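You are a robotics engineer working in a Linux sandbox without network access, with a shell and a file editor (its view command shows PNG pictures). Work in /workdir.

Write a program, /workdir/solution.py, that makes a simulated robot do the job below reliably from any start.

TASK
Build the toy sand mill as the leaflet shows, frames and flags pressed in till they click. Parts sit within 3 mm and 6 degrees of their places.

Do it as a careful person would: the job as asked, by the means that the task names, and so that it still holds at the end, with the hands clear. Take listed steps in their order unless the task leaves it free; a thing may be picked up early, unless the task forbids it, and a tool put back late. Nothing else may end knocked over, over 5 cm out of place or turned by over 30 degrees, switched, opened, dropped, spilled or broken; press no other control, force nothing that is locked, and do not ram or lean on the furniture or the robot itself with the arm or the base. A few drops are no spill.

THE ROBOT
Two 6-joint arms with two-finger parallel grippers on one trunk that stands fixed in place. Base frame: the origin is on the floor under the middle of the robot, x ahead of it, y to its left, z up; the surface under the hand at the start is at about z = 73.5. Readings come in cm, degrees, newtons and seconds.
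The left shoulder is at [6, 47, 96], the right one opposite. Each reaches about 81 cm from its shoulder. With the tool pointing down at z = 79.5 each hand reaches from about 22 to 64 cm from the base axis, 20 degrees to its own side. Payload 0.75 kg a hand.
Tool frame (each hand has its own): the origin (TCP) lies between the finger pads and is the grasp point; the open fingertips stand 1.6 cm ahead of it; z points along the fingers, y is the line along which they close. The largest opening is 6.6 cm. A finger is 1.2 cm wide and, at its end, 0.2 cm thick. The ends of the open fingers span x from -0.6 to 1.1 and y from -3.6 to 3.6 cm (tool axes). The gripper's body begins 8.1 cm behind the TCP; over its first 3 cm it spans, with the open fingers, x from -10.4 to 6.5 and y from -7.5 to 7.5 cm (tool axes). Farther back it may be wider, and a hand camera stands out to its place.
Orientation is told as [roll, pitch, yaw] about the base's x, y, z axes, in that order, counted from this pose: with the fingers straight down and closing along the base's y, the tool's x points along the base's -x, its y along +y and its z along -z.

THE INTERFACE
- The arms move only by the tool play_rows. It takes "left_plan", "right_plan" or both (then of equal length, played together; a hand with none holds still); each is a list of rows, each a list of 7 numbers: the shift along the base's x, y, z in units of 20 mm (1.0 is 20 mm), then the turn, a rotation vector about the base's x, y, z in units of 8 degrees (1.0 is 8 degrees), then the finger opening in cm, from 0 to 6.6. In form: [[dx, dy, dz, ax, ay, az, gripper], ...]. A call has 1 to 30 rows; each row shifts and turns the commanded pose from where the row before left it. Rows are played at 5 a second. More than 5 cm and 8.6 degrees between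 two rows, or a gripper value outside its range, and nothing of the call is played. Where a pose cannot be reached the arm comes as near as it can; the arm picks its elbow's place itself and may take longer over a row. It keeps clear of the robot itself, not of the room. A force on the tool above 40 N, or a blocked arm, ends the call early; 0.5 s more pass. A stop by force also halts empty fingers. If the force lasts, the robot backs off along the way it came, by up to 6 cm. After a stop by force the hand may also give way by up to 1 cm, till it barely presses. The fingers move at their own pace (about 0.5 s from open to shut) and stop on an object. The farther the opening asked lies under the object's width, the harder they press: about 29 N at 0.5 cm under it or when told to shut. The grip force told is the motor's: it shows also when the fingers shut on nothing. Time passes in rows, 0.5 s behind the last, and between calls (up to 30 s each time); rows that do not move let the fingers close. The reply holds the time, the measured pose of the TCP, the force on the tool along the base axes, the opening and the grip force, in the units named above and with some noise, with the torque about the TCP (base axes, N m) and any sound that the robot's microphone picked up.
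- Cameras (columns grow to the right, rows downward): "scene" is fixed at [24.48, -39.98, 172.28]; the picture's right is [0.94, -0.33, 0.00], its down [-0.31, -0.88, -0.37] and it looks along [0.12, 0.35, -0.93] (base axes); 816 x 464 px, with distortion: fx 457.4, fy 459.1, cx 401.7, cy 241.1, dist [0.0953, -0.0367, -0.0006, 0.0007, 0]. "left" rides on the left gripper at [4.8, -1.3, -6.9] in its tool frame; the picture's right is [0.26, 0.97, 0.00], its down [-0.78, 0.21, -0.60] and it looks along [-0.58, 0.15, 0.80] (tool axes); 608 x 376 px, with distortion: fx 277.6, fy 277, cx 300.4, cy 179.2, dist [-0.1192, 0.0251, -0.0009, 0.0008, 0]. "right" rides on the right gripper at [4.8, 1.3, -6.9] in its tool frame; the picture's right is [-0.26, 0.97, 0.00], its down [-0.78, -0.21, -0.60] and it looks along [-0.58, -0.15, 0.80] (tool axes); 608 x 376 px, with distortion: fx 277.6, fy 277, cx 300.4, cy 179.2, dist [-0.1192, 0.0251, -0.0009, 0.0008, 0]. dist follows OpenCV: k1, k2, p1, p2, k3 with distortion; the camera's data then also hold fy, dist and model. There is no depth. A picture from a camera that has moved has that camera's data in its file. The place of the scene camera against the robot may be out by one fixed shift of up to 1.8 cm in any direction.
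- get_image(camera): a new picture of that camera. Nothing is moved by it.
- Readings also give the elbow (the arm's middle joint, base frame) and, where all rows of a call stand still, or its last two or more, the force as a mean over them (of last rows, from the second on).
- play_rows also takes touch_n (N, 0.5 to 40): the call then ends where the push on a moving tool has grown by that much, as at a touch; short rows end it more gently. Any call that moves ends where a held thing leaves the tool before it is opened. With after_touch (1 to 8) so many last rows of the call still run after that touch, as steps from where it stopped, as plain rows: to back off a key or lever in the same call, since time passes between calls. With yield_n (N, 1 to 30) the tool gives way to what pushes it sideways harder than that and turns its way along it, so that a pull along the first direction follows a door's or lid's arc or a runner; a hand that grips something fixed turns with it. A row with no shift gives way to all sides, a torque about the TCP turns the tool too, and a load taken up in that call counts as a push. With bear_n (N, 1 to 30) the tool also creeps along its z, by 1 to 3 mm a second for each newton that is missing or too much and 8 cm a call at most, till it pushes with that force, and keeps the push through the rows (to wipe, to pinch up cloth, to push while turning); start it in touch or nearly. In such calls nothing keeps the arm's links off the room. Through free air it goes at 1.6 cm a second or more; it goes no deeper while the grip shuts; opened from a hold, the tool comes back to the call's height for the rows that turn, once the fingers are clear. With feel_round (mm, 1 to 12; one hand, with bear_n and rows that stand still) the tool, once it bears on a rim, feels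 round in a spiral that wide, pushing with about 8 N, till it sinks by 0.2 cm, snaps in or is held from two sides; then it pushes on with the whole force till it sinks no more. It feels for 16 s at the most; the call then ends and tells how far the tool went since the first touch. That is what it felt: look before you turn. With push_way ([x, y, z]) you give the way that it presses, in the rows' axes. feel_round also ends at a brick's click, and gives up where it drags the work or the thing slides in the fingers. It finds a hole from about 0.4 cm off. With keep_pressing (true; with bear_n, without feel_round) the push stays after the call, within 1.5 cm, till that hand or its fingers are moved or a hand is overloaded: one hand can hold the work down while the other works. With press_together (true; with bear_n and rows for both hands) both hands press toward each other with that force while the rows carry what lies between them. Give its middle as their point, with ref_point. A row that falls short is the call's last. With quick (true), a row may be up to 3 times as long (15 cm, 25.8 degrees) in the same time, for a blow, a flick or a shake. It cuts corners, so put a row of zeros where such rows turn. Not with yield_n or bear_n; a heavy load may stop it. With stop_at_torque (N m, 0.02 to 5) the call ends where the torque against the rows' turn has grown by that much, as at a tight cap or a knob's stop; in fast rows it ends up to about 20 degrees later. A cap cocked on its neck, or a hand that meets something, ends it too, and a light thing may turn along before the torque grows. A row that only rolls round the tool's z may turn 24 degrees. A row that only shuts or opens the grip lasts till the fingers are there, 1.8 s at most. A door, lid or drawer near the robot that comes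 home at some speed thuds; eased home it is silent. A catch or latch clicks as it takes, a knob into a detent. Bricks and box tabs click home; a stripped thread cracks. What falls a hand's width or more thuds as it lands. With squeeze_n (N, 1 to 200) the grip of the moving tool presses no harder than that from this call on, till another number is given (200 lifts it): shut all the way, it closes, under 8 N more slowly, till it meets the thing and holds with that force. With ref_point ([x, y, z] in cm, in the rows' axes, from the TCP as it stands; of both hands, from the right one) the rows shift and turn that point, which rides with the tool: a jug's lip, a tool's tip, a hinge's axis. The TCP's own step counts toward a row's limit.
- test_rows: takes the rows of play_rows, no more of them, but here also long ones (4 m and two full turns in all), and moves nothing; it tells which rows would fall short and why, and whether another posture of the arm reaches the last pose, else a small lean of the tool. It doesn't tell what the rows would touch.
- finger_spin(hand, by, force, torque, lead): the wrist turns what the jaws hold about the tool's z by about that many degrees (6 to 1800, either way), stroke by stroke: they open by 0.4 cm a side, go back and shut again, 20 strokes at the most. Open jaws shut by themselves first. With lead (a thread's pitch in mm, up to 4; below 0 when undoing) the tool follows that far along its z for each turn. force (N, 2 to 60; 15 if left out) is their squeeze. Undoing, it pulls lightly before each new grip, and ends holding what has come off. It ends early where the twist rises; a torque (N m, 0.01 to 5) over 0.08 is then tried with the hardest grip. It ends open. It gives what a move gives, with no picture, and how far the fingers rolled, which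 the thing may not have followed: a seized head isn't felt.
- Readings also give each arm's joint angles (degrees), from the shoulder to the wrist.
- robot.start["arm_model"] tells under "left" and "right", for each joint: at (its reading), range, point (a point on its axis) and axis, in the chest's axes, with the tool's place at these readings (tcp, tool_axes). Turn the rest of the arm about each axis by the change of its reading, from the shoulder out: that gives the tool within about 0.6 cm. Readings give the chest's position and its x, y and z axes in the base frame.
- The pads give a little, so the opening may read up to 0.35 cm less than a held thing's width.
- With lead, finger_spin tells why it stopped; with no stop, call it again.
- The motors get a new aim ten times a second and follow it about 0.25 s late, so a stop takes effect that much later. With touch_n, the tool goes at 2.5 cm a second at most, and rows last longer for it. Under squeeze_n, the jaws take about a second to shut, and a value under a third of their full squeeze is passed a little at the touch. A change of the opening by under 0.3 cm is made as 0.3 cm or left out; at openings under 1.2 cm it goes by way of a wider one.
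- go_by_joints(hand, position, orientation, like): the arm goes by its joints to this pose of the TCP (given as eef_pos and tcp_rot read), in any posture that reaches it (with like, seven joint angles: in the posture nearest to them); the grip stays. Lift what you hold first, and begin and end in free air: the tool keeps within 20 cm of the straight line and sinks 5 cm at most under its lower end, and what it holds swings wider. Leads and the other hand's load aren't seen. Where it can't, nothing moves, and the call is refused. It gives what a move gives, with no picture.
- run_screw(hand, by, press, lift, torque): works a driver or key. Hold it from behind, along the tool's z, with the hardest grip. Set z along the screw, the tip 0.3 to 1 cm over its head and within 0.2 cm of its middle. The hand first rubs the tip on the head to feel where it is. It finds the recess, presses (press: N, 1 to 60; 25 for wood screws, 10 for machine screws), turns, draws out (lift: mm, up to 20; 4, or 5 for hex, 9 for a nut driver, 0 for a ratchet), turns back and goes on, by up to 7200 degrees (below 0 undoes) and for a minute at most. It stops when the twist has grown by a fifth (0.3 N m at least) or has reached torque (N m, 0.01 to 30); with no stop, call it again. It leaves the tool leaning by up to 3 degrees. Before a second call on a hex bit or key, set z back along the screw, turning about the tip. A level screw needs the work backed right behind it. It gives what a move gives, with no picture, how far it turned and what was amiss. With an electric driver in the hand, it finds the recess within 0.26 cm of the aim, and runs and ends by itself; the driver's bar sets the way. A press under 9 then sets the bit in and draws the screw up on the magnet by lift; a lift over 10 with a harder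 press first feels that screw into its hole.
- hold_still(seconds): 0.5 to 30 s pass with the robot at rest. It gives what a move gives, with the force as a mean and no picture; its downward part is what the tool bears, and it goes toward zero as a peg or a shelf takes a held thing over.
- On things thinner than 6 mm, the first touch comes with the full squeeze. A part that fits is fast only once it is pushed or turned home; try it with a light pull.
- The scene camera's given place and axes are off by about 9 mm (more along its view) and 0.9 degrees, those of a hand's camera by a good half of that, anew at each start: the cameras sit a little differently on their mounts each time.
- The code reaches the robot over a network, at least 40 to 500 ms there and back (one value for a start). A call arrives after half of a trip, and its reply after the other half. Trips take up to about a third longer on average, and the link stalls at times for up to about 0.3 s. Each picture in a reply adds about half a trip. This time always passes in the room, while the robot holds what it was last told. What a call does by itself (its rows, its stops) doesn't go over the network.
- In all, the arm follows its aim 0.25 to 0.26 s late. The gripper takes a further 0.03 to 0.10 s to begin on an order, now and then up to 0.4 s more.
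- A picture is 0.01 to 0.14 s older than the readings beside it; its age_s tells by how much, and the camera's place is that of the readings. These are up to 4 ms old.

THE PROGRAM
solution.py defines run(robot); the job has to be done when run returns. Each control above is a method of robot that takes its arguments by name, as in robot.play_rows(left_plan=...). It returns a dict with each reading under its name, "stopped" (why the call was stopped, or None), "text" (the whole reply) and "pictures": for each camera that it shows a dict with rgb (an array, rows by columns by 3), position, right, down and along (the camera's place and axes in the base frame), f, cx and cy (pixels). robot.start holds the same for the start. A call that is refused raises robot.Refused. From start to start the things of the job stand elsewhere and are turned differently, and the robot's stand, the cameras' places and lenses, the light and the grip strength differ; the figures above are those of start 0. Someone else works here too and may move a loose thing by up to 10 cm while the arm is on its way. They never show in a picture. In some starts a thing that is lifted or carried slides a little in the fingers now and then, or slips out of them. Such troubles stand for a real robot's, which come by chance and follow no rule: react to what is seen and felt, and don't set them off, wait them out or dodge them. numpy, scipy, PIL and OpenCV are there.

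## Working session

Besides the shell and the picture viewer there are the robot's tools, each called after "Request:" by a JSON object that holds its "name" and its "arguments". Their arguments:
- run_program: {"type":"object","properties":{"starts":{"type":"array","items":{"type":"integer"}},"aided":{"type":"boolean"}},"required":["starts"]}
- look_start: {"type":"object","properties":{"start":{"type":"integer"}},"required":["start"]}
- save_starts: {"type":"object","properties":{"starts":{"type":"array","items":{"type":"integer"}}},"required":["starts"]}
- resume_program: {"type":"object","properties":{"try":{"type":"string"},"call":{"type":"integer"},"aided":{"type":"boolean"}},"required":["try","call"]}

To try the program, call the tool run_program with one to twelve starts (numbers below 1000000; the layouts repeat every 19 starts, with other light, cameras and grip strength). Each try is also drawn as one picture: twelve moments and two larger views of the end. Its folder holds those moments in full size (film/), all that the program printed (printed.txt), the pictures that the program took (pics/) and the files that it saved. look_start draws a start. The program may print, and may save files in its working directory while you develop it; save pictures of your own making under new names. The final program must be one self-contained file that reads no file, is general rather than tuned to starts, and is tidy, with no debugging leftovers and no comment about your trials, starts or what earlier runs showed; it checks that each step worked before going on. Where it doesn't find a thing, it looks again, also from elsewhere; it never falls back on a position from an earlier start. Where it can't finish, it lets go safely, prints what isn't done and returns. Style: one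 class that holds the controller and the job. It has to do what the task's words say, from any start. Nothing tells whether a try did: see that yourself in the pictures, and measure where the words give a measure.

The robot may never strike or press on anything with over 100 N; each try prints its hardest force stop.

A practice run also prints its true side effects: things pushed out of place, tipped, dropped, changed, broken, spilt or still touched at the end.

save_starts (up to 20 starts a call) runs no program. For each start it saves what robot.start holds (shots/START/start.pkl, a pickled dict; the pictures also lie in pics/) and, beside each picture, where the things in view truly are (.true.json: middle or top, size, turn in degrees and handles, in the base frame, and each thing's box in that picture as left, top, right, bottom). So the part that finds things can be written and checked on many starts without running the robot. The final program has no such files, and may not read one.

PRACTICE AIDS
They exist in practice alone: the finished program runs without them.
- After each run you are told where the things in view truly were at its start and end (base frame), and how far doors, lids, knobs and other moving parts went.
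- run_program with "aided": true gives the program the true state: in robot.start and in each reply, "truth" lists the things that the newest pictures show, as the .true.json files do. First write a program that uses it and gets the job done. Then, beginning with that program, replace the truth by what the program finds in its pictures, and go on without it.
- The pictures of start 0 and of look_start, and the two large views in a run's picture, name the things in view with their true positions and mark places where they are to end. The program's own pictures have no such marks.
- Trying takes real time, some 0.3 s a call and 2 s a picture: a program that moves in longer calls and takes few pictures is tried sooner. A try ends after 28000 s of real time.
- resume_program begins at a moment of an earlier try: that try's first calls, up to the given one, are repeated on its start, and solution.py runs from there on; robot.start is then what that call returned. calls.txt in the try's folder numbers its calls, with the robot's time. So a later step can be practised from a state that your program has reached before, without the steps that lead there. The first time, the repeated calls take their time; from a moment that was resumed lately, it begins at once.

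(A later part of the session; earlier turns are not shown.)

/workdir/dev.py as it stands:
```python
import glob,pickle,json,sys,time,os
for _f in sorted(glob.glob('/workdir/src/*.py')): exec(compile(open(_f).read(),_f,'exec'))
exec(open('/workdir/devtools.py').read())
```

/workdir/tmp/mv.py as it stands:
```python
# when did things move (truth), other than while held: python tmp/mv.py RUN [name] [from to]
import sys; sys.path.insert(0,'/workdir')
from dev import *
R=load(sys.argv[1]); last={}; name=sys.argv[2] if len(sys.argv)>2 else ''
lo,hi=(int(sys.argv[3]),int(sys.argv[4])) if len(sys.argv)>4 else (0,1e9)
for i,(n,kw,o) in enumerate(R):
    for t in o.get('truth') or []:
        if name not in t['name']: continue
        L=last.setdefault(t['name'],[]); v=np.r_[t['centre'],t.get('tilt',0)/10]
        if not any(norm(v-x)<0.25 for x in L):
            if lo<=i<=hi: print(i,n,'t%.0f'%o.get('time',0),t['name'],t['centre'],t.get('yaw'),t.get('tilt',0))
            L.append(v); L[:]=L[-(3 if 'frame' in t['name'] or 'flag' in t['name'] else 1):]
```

```bash
cd /workdir && grep -H "placed.*flag.*17\.[0-9]*\] " runs/01[48]*/log.txt | sed 's/runs\///; s/\/log.txt: placed//; s/basin.*//; s/cpu[0-9]*//' | cut -c1-190; sed -n '/^STEP 9/,/^STEP 11/p' runs/018_start14/log.txt | grep -v "nudge\| at \[" | cut -c1-170 | sed -n '18,60p'; python tmp/mv.py 018_start14 "green flag" 430 490 | grep " 9[4-6]\.[0-9]\]"
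```

```text
014_start15 [651 t917 ] flag [0.05 1.  ] [ 4.25 -0.03 17.79] [-0.1 -0.4  1. ] TRUE [-33.23  -4.53   0.4 ] y-102 t93 [ 5.23 -0.14 21.2 ] y1 t0 
014_start16 [535 t750 ] flag [0.05 0.25] [ 4.22 -0.04 17.81] [ 0.  -0.2 -0.2] TRUE [-42.18   6.54   0.4 ] y40 t93 [ 5.23 -0.09 21.2 ] y0 t0 
014_start4 [427 t558 ] flag [0.09 2.19] [ 4.16 -0.06 17.82] [-0.9  0.9 -2.3] TRUE [-38.7   1.9   0.4] y41 t93 [ 5.17 -0.17 21.2 ] y-2 t0 
014_start4 [498 t667 ] flag [0.03 2.3 ] [-4.24 -0.06 17.83] [-0.2  0.2 -1.7] TRUE [-3.32 -0.19 21.2 ] y-3 t0 [ 5.02 -0.04 21.2 ] y-2 t0 
014_start5 [731 t875 ] flag [0.04 1.49] [ 4.14  0.03 17.87] [ 0.4 -0.2  1.6] TRUE [ 5.02  0.07 21.2 ] y-3 t0 [ 41.72 -19.8    1.1 ] y47 t90 
014_start5 [783 t939 ] flag [0.03 0.25] [-4.21  0.07 17.83] [-0.1  0.2 -0.2] TRUE [ 5.16  0.02 21.2 ] y-3 t0 [-3.18  0.02 21.2 ] y0 t0 
014_start9 [532 t754 ] flag [0.05 1.43] [ 4.19 -0.02 17.85] [-0.   0.3  1. ] TRUE [ 5.16 -0.07 21.2 ] y0 t0 [-32.6   29.77   0.7 ] y113 t73 
014_start9 [603 t870 ] flag [0.05 3.08] [-4.25 -0.07 17.84] [-0.   0.7 -2.8] TRUE [ 5.16 -0.07 21.2 ] y1 t0 [-3.32 -0.21 21.2 ] y-1 t0 
018_start1 [436 t578 ] flag [0.09 1.04] [ 4.25  0.07 17.78] [-0.   0.1 -0.3] TRUE [35.31 -1.15  1.3 ] y-130 t93 [ 5.16  0.16 21.2 ] y-1 t0 
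018_start13 [536 t909 ] flag [0.03 0.61] [ 4.21 -0.02 17.82] [ 0.4 -0.1  0.5] TRUE [27.7  5.5  1. ] y161 t76 [ 5.23 -0.05 21.2 ] y-1 t0 
018_start14 [524 t781 ] flag [0.02 0.72] [-4.17  0.02 17.82] [0.  0.4 0.6] TRUE [-3.18 -0.02 21.2 ] y0 t0 [ 5.23 -0.09 21.2 ] y-5 t0 
018_start17 [457 t711 ] flag [0.03 1.18] [ 4.23 -0.01 17.83] [-0.4 -0.   1.2] TRUE [ 5.16 -0.02 21.2 ] y2 t0 
018_start17 [532 t896 ] flag [ 25.03 117.97] [-1.95 -0.04  3.72] [110.1  96.5  44.7] TRUE [-38.87  21.97   3.  ] y176 t92 [ 5.16 -0.02 21.2 ] y2 t0 
018_start17 [644 t1128 ] flag [0.15 4.21] [-4.17  0.02 17.77] [-0.8 -0.2  4.1] TRUE [-3.25  0.06 21.2 ] y5 t0 [ 5.23  0.05 21.2 ] y2 t0 
018_start3 [469 t674 ] flag [0.03 1.98] [ 4.2  -0.02 17.84] [-0.1  0.   2.4] TRUE [23.97  3.46  1.2 ] y-133 t94 [ 5.23  0.14 21.2 ] y2 t0 
018_start8 [499 t706 ] flag [0.05 0.3 ] [ 4.17  0.02 17.78] [ 0.1  0.  -0. ] TRUE [-26.11  -5.06   0.9 ] y-62 t95 [ 5.16 -0.02 21.2 ] y-1 t0 
  fit#71 flag  s1.00 n110 [-0.12 -0.2  -0.37  0.22  1.47 -0.83] | views [1.]
  fit#72 flag  s1.00 n109 [-0.12 -0.21 -0.37  0.16  1.48 -0.85] | views [1.]
  travel [419 t601 cpu84] r [ 39.8 -33.9  79.5] yaw-149 tilt-49 roll-0 q [ 14.  21. 150. 159.  40.   4.] err 0.4 0.4
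  fit#73 flag  s0.92 n275 [ 0.29  0.2   0.26 -3.36 -2.55  0.01] | views [0.99 0.88]
  fit#74 flag held s0.92 n85 [-0.1  -0.15 -0.18 -3.31  0.02 -3.73] | views [0.92]
   route not clear r [30.  -1.9 98.6] yaw41 tilt45 roll0
  travel [433 t627 cpu85] r [30.  -1.9 98.6] yaw41 tilt45 roll0 q [ 69.   9. 105. -39.  32.  55.] err 0.5 0.6
  travel [434 t630 cpu85] l [27.9 10.  96.9] yaw-75 tilt40 roll0 q [ 53.  -3. 121.  31.  28. -45.] err 0.3 0.4
  fit#75 flag held s0.93 n151 [ 0.12  0.01  0.23 -4.18 -2.99 -4.55] | base s0.94 [ 0.14  0.05 -0.16  0.1  -0.72 -0.15] | views [0.82 0.92]
  fit#76 flag held s0.90 n152 [ 0.01  0.01 -0.04 -4.02  0.02 -4.5 ] | base s0.96 [-0.04  0.04  0.04  0.16  0.05  0.11] | views [0.84 0.91]
   push [449 t644 cpu87] [-0. -0. -4.] [ 0.    0.04  0.08  0.2  -0.38  0.01] [-0.2, 4.0, 13.2] w 0.47
   push [450 t645 cpu87] [-0. -0. -8.] [-0.02  0.    0.07  0.01 -0.35  0.17] [-0.5, 2.3, 16.3] w 0.47
  !! [451 t647 cpu87] ['heard: snap']
   push [451 t647 cpu87] [ -0.  -0. -12.] [-0.05 -0.07 -0.03 -0.14 -0.21  0.  ] [0.7, 4.6, 20.4] w 0.47
   push [452 t648 cpu87] [0. 0. 0.] [ 0.    0.    0.04  0.05 -0.09  0.  ] [-0.6, -3.0, -0.8] w 0.47
  insert [452 t648 cpu87] True 5
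  fit#77 flag  s0.98 n192 [-0.02  0.03 -0.    0.21  0.17 -6.19] | base s0.94 [ 0.01  0.01  0.04  0.11 -0.08 -0.02] | views [0.88 0.91]
 placed [456 t652 cpu87] flag [0.14 6.41] [ 4.18  0.03 17.8 ] [ 0.2  0.2 -6.2] TRUE [-33.65  -7.19   0.4 ] y136 t93 [ 5.16 -0.02 21.2 ] y-5 t0 basin [35.5, -3.8, 74.3] 13
STEP 10 flag [456 t652 cpu87]
 plan [456 t652 cpu110] flag [ 64.19 -22.03  74.13] right [ 62.9 -21.2  75.3] yaw-178 tilt-27 roll-6 w 0.6 via [ 28.67 -18.07  74.14] [-86.8 -35.9  34.7]
  travel [457 t680 cpu110] r [ 59.4 -26.   87.8] yaw62 tilt-0 roll0 q [ 21.  53.  40.  -0.  87. -41.] err 0.4 0.7
  fit#78 flag  s0.95 n97 [ 0.13  0.27 -0.52  0.24 -1.15 -0.47] | views [0.95]
  fit#79 flag  s0.96 n99 [ 0.13  0.26 -0.49  0.27 -0.91 -0.34] | views [0.96]
  travel [459 t685 cpu111] r [ 61.9 -20.9  79.3] yaw-178 tilt-28 roll-0 q [  29.   50.   68.  -20.   38. -140.] err 0.4 0.4
  fit#80 flag  s0.98 n251 [ 0.08 -0.18  0.16 -2.11 -0.37  0.36] | views [0.97 0.99]
  fit#81 flag held s0.94 n91 [ 0.2  -0.02 -0.3  -6.17 -2.37 -3.83] | views [0.94]
  travel [471 t706 cpu111] r [ 27.1 -18.   78.1] yaw-45 tilt-30 roll-4 q [ 38.  29. 116.  40.  51.  53.] err 0.3 0.7
   push [481 t718 cpu111] [-0. -0. -2.] [-0.    0.    0.02  0.26 -0.12  0.35] [1.4, -0.3, 9.9] w 0.44
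   push [482 t719 cpu111] [0. 0. 0.] [ 0.   -0.    0.01 -0.   -0.   -0.  ] [-1.1, -1.2, 3.3] w 0.44
  insert [482 t719 cpu111] True 5
 placed [484 t723 cpu111] flag [0.13 0.58] [ 28.82 -18.05  74.16] [-86.5 -36.5  34.8] TRUE [-33.72  -7.12   3.  ] y136 t93 [ 5.16 -0.02 21.2 ] y-5 t0 basin [35.5, -3.8, 7
 plan [484 t723 cpu112] flag [ 27.12 -14.99  74.05] left [ 27.1 -15.9  75.3] yaw-45 tilt37 roll-15 w 0.6 direct
  travel [485 t728 cpu112] l [24.  -9.3 87.3] yaw-75 tilt-0 roll0 q [72. 62. 24. -0. 94. -3.] err 0.3 0.5
  fit#82 flag  s0.94 n84 [ 0.02 -0.04  0.13 -3.99  2.07 -0.  ] | views [0.94]
  fit#83 flag  s0.94 n84 [ 0.02 -0.04  0.13 -3.95  1.97  0.  ] | views [0.94]
   route not clear l [ 26.7 -14.7  79.7] yaw-45 tilt38 roll-19
   route not clear r [ 32. -38. 103.] yaw18 tilt-0 roll0
   route not clear l [ 26.7 -14.7  79.7] yaw-45 tilt38 roll-19
  travel [488 t735 cpu114] l [ 26.7 -14.7  79.7] yaw-45 tilt38 roll-19 q [ 73.  50.  74. -14.  15.  46.] err 0.4 0.7
  fit#84 flag  s0.96 n218 [ 0.06 -0.28 -0.03 -1.61  1.43 -0.36] | views [0.95 0.96]
  fit#85 flag held s0.70 n51 [ 0.06 -0.04 -0.02 -0.31  0.08  0.58] | views [0.7]
   route not clear l [37.3 -4.7 97. ] yaw62 tilt-54 roll1
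  travel [503 t757 cpu114] l [37.3 -4.7 97. ] yaw62 tilt-54 roll1 q [44. 43. 58. 55. 72. 91.] err 0.1 0.1
437 play_rows t632 green flag [30.7, -0.8, 96.1] 138.0 1
441 play_rows t636 green flag [31.5, -0.5, 95.7] 132.0 1
442 play_rows t637 green flag [32.0, -0.3, 95.6] 131.0 1
443 play_rows t638 green flag [31.9, -0.2, 95.8] 131.0 0
446 play_rows t641 green flag [31.8, -0.2, 95.1] 130.0 0
448 play_rows t643 green flag [31.8, -0.1, 94.8] 131.0 0
468 play_rows t696 green flag [31.8, -0.2, 94.7] 131.0 0
472 play_rows t708 green flag [31.8, -0.2, 94.7] 131.0 0
478 play_rows t714 green flag [31.8, -0.2, 94.7] 131.0 0
```

```bash
cd /workdir && S=480 C=3 PAD=10 python tmp/vf.py 018_start14 74 76 77 018_start17 118 | head -3; grep -B8 "placed \[644" runs/018_start17/log.txt | grep "fit#" | cut -c1-150;  grep "fit#11[6-9]\|fit#12[0-3]" runs/018_start17/log.txt | cut -c1-150
```

```text
74 flag 0.92 [ 44.24 -30.99  77.25] [ 82.2 -51.1 -40.4]
76 flag 0.90 [30.92 -1.21 92.92] [  0.2  -0.2 142.6]
77 flag 0.98 [31.99 -0.79 91.38] [ -0.4  -0.1 129.8]
  fit#119 flag  s0.94 n160 [ 0.03  0.02 -0.03 -0.81 -0.25  4.12] | base s0.93 [-0.03 -0.03  0.03  0.12  0.02  0.14] | views [0.79 0.82]
  fit#116 flag held s0.90 n66 [-0.05  0.01 -0.11  2.74  1.48  4.47] | views [0.9]
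  fit#117 flag held s0.87 n88 [-0.01 -0.01  0.07  1.8  -0.25  2.63] | base s0.93 [ 0.05 -0.05  0.07  0.04  0.    0.  ] | views [0.73 0.85]
  fit#118 flag held s0.82 n87 [-0.01  0.   -0.03 -3.03  1.48 -3.7 ] | base s0.93 [-0.03  0.    0.01  0.08  0.13  0.08] | views [0.78 0.74]
  fit#119 flag  s0.94 n160 [ 0.03  0.02 -0.03 -0.81 -0.25  4.12] | base s0.93 [-0.03 -0.03  0.03  0.12  0.02  0.14] | views [0.79 0.82]
  fit#120 funnel  s0.96 n107 [-0.17 -0.01  0.21 -1.96 -0.14  0.28] | views [0.96]
  fit#121 funnel  s0.95 n105 [-0.17 -0.    0.21 -1.89 -0.27  3.13] | views [0.95]
  fit#122 funnel  s0.95 n248 [-0.03  0.    0.01 -0.02  0.02  0.06] | views [0.96 0.95]
  fit#123 funnel held s0.90 n94 [-0.21  0.05  0.07 -0.31 -0.44  1.49] | views [0.9]
```

View /workdir/tmp/m.png

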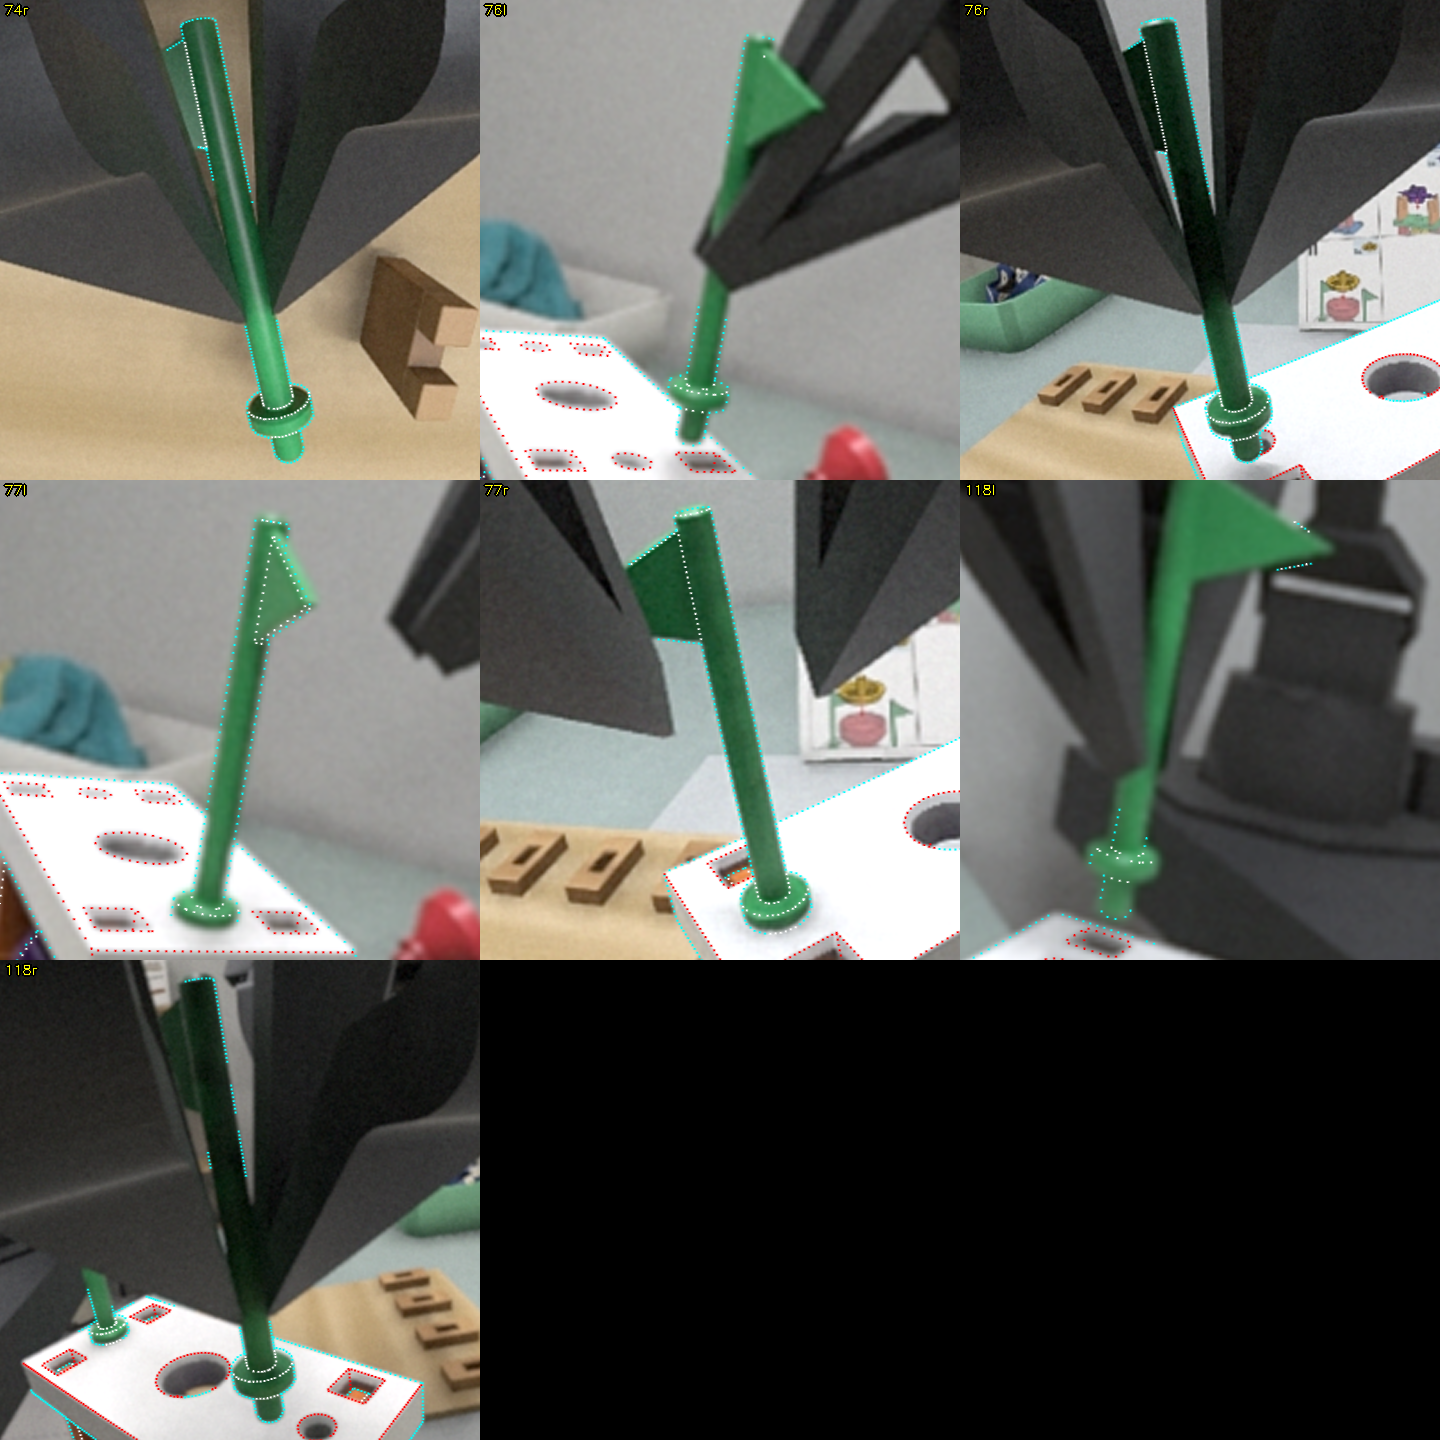

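```bash
cd /workdir && sed -n '593,640p' runs/018_start1/log.txt | cut -c1-170 | grep -v " at \["; sed -n '/^STEP 11/,/^STEP 12/p' runs/018_start8/log.txt | grep -v "nudge" | cut -c1-230 | sed -n '8,42p'; S=400 C=4 ALL=1 python tmp/vf.py 018_start1 $(sed -n '593,640p' runs/018_start1/log.txt | grep "held.*base" | head -2 | sed 's/.*fit#\([0-9]*\).*/\1/') 018_start8 103 105
```

```text
STEP 11 funnel [577 t1007 cpu349]
 plan [577 t1007 cpu351] funnel [ 41.05 -38.76  76.84] right [ 41.3 -38.6  79.6] yaw45 tilt1 roll1 w 5.8 direct
  travel [578 t1012 cpu351] r [ 37.4 -38.6  86.2] yaw15 tilt-0 roll0 q [ 15.   5. 124.  -2.  51.   1.] err 0.7 1.5
  fit#112 funnel  s0.92 n111 [-0.49 -0.07  0.78 -1.47 -0.33  0.26] | views [0.92]
  fit#113 funnel  s0.69 n82 [-0.4  -0.19  0.65 -2.99 -0.75 -0.74] | views [0.69]
  travel [580 t1014 cpu352] r [ 39.8 -38.6  84.8] yaw45 tilt0 roll0 q [ 14.  10. 120.  -1.  49. -30.] err 0.6 1.2
  fit#114 funnel  s0.86 n230 [ 0.03 -0.    0.03  0.04 -0.11  2.  ] | views [0.93 0.82]
    nudge [ 0.22  0.21 -0.5   0.61  1.43 -0.37]
    nudge [ 0.22  0.21 -0.49  0.61  1.43 -0.37]
    nudge [ 0.22  0.21 -0.49  0.61  1.43 -0.37]
    nudge [ 0.22  0.21 -0.48  0.61  1.43 -0.37]
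    nudge [ 0.2   0.22 -0.43  0.57  1.99 -0.42]
    nudge [-0.05  0.17 -0.58  0.47  2.47 -0.45]
    nudge [ 0.16  0.22 -0.5   0.64  1.97 -0.48]
    nudge [ 0.16  0.22 -0.49  0.64  1.97 -0.48]
  fit#115 funnel held s0.78 n80 [ 0.19  0.01 -0.17  0.6  -0.28 -0.02] | views [0.78]
  travel [594 t1034 cpu352] r [ 39.5  -8.4 101.7] yaw119 tilt1 roll-2 q [ 49.  28.  58.   0.  91. -70.] err 0.7 1.2
  travel [595 t1040 cpu352] l [43.7  5.6 97.4] yaw-105 tilt40 roll0 q [ 35.  32.  69.  40.  69. -81.] err 0.2 0.3
  fit#116 funnel held s0.99 n192 [-0.   -0.01 -0.    0.07 -0.1  -0.01] | base s0.95 [-0.13 -0.33 -0.15 -0.72  0.07 -0.84] | views [0.93 0.87]
    nudge [ 0.35  0.46 -0.22  0.33 -0.01 -0.31]
    nudge [ 0.11 -0.06  0.34 -0.9   0.57 -0.26]
    nudge [ 0.1   0.22  0.7  -0.41  0.72 -0.38]
  fit#117 funnel held s0.97 n175 [-0.01 -0.01  0.01  0.2  -0.08 -0.47] | base s0.94 [ 0.01 -0.04 -0.01 -0.11 -0.09  0.25] | views [0.93 0.8 ]
    nudge [ 0.55  0.18 -0.14 -2.85  2.05 -0.68]
    nudge [ 0.4   0.35 -0.22 -2.46  2.38 -0.48]
    nudge [ 0.5   0.29 -0.16 -2.55  2.11 -0.28]
  fit#118 funnel held s0.98 n190 [-0.01  0.    0.   -0.03 -0.03  0.18] | base s0.97 [ 0.    0.02 -0.    0.14 -0.16 -0.55] | views [0.9  0.81]
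    nudge [ 0.34  0.44 -0.09 -3.56  3.38 -0.55]
  insert [614 t1058 cpu355] False 5
    nudge [ 0.51  0.3  -0.48 -1.39  1.25 -0.43]
  fit#119 funnel held s0.98 n179 [ 0.   -0.   -0.    0.03  0.08  0.92] | base s0.95 [0.01 0.04 0.02 0.03 0.1  0.04] | views [0.92 0.87]
    nudge [ 0.4   0.2   0.19 -1.33  1.37 -0.45]
    nudge [ 0.31  0.09  0.28 -1.78  1.35 -0.26]
    nudge [ 0.16  0.22  0.27 -1.52  1.72 -0.36]
  fit#120 funnel held s0.97 n178 [ 0.01  0.   -0.01  0.04  0.17  1.24] | base s0.93 [ 0.   -0.01 -0.01 -0.01 -0.01  0.11] | views [0.92 0.83]
    nudge [ 0.54  0.29 -0.19 -3.2   2.5  -0.54]
    nudge [ 0.3   0.36 -0.18 -2.91  2.8  -0.24]
    nudge [ 0.42  0.29 -0.11 -2.93  2.44 -0.24]
  fit#121 funnel held s0.97 n188 [-0.   -0.01  0.    0.09 -0.03  0.23] | base s0.97 [ 0.05 -0.02 -0.02 -0.07 -0.14 -0.15] | views [0.91 0.83]
    nudge [ 0.42  0.55 -0.14 -3.84  3.42 -0.46]
  fit#102 funnel held s0.74 n87 [ 0.06  0.17 -0.15 -0.51  1.85 -0.62] | views [0.74]
  travel [802 t1189 cpu147] r [ 36.5  -4.8 101.6] yaw107 tilt2 roll-1 q [ 54.  35.  46.   1.  97. -53.] err 0.5 0.2
  travel [803 t1195 cpu148] l [45.7  9.9 99. ] yaw-120 tilt40 roll0 q [ 29.  38.  56.  40.  87. -93.] err 0.4 0.2
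  fit#103 funnel held s0.90 n177 [ 0.01 -0.   -0.01  0.1   0.12  0.96] | base s0.90 [ 0.1  -0.12  0.05 -0.09  0.   -0.07] | views [0.84 0.82]
  fit#104 funnel held s0.87 n148 [-0.01 -0.    0.01  0.07 -0.15  0.53] | base s0.87 [ 0.04 -0.04  0.01 -0.17 -0.13  0.04] | views [0.81 0.8 ]
  fit#105 funnel held s0.85 n159 [-0.01  0.    0.   -0.11 -0.04  0.56] | base s0.88 [-0.02 -0.01 -0.04  0.05  0.04 -0.13] | views [0.78 0.84]
     at [0.16 0.11 1.36]
     at [0.14 0.18 2.45]
     at [0.16 0.32 1.43]
     at [0.11 0.12 2.1 ]
     at [0.14 0.22 0.83]
     at [0.18 0.32 1.93]
  insert [822 t1213 cpu150] False 5
  fit#106 funnel held s0.98 n163 [ 0.   -0.01 -0.    0.22  0.01 -0.02] | base s0.80 [-0.05  0.07  0.05 -0.05  0.17  0.32] | views [0.81 0.79]
  fit#107 funnel held s0.90 n145 [ 0.   -0.   -0.    0.03  0.03  0.57] | base s0.83 [ 0.03 -0.02  0.   -0.03  0.   -0.1 ] | views [0.8  0.79]
  fit#108 funnel held s0.85 n150 [-0.01  0.01  0.   -0.16 -0.1   0.84] | base s0.87 [-0.03 -0.01 -0.04  0.08  0.02 -0.25] | views [0.78 0.85]
     at [0.03 0.39 2.59]
     at [0.   0.39 1.43]
     at [0.08 0.53 3.19]
     at [0.08 0.15 0.7 ]
     at [0.17 0.26 2.45]
  insert [842 t1234 cpu152] False 5
  fit#109 funnel held s0.97 n153 [ 0.01  0.   -0.01  0.06  0.08 -0.43] | base s0.84 [ 0.04  0.07  0.05 -0.08 -0.03  0.25] | views [0.81 0.77]
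  fit#110 funnel held s0.91 n147 [-0.   -0.01  0.    0.12 -0.02  0.13] | base s0.85 [-0.04  0.   -0.03  0.12  0.11  0.  ] | views [0.8 0.8]
  fit#111 funnel held s0.89 n163 [-0.01  0.    0.01 -0.1  -0.15  0.13] | base s0.83 [ 0.03  0.16  0.08  0.18  0.14 -0.1 ] | views [0.79 0.8 ]
  !! [857 t1248 cpu155] ['right hand out of reach, approached as far as the arm can: row 1 (row 1: the arm is stretched; short by 0.8 cm and 0.0 degrees)']
 placed [858 t1249 cpu155] funnel [2.55 4.9 ] [0.65 0.02 4.52] [  76.  -161.9   -0. ] TRUE [ 0.58  0.84 21.1 ] y-158 t6 basin [40.2, -3.8, 74.3] 136.0
MISHAP [858 t1249 cpu155] the right arm stopped short: out of reach
  travel [859 t1255 cpu155] r [ 40.  -35.1  83.8] yaw5 tilt2 roll-1 q [ 20.  14. 117.  -2.  47.  16.] err 0.2 0.5
     at [0.1  0.02 1.4 ]
     at [ 0.12 -0.04  1.41]
     at [0.08 0.02 1.4 ]
     at [-0.15 -0.08  0.73]
     at [-0.03 -0.11  0.41]
     at [-0.08 -0.07 -0.02]
116 funnel 0.99 [38.93 -8.55 97.27] [ 0.8 -1.6 75.7]
117 funnel 0.97 [39.23 -8.84 92.2 ] [-0.2 -1.3 75.9]
103 funnel 0.90 [36.74 -4.78 97.37] [ 0.6 -0.6 59.2]
105 funnel 0.85 [38.29 -4.31 93.48] [-0.4  0.7 59.5]
```

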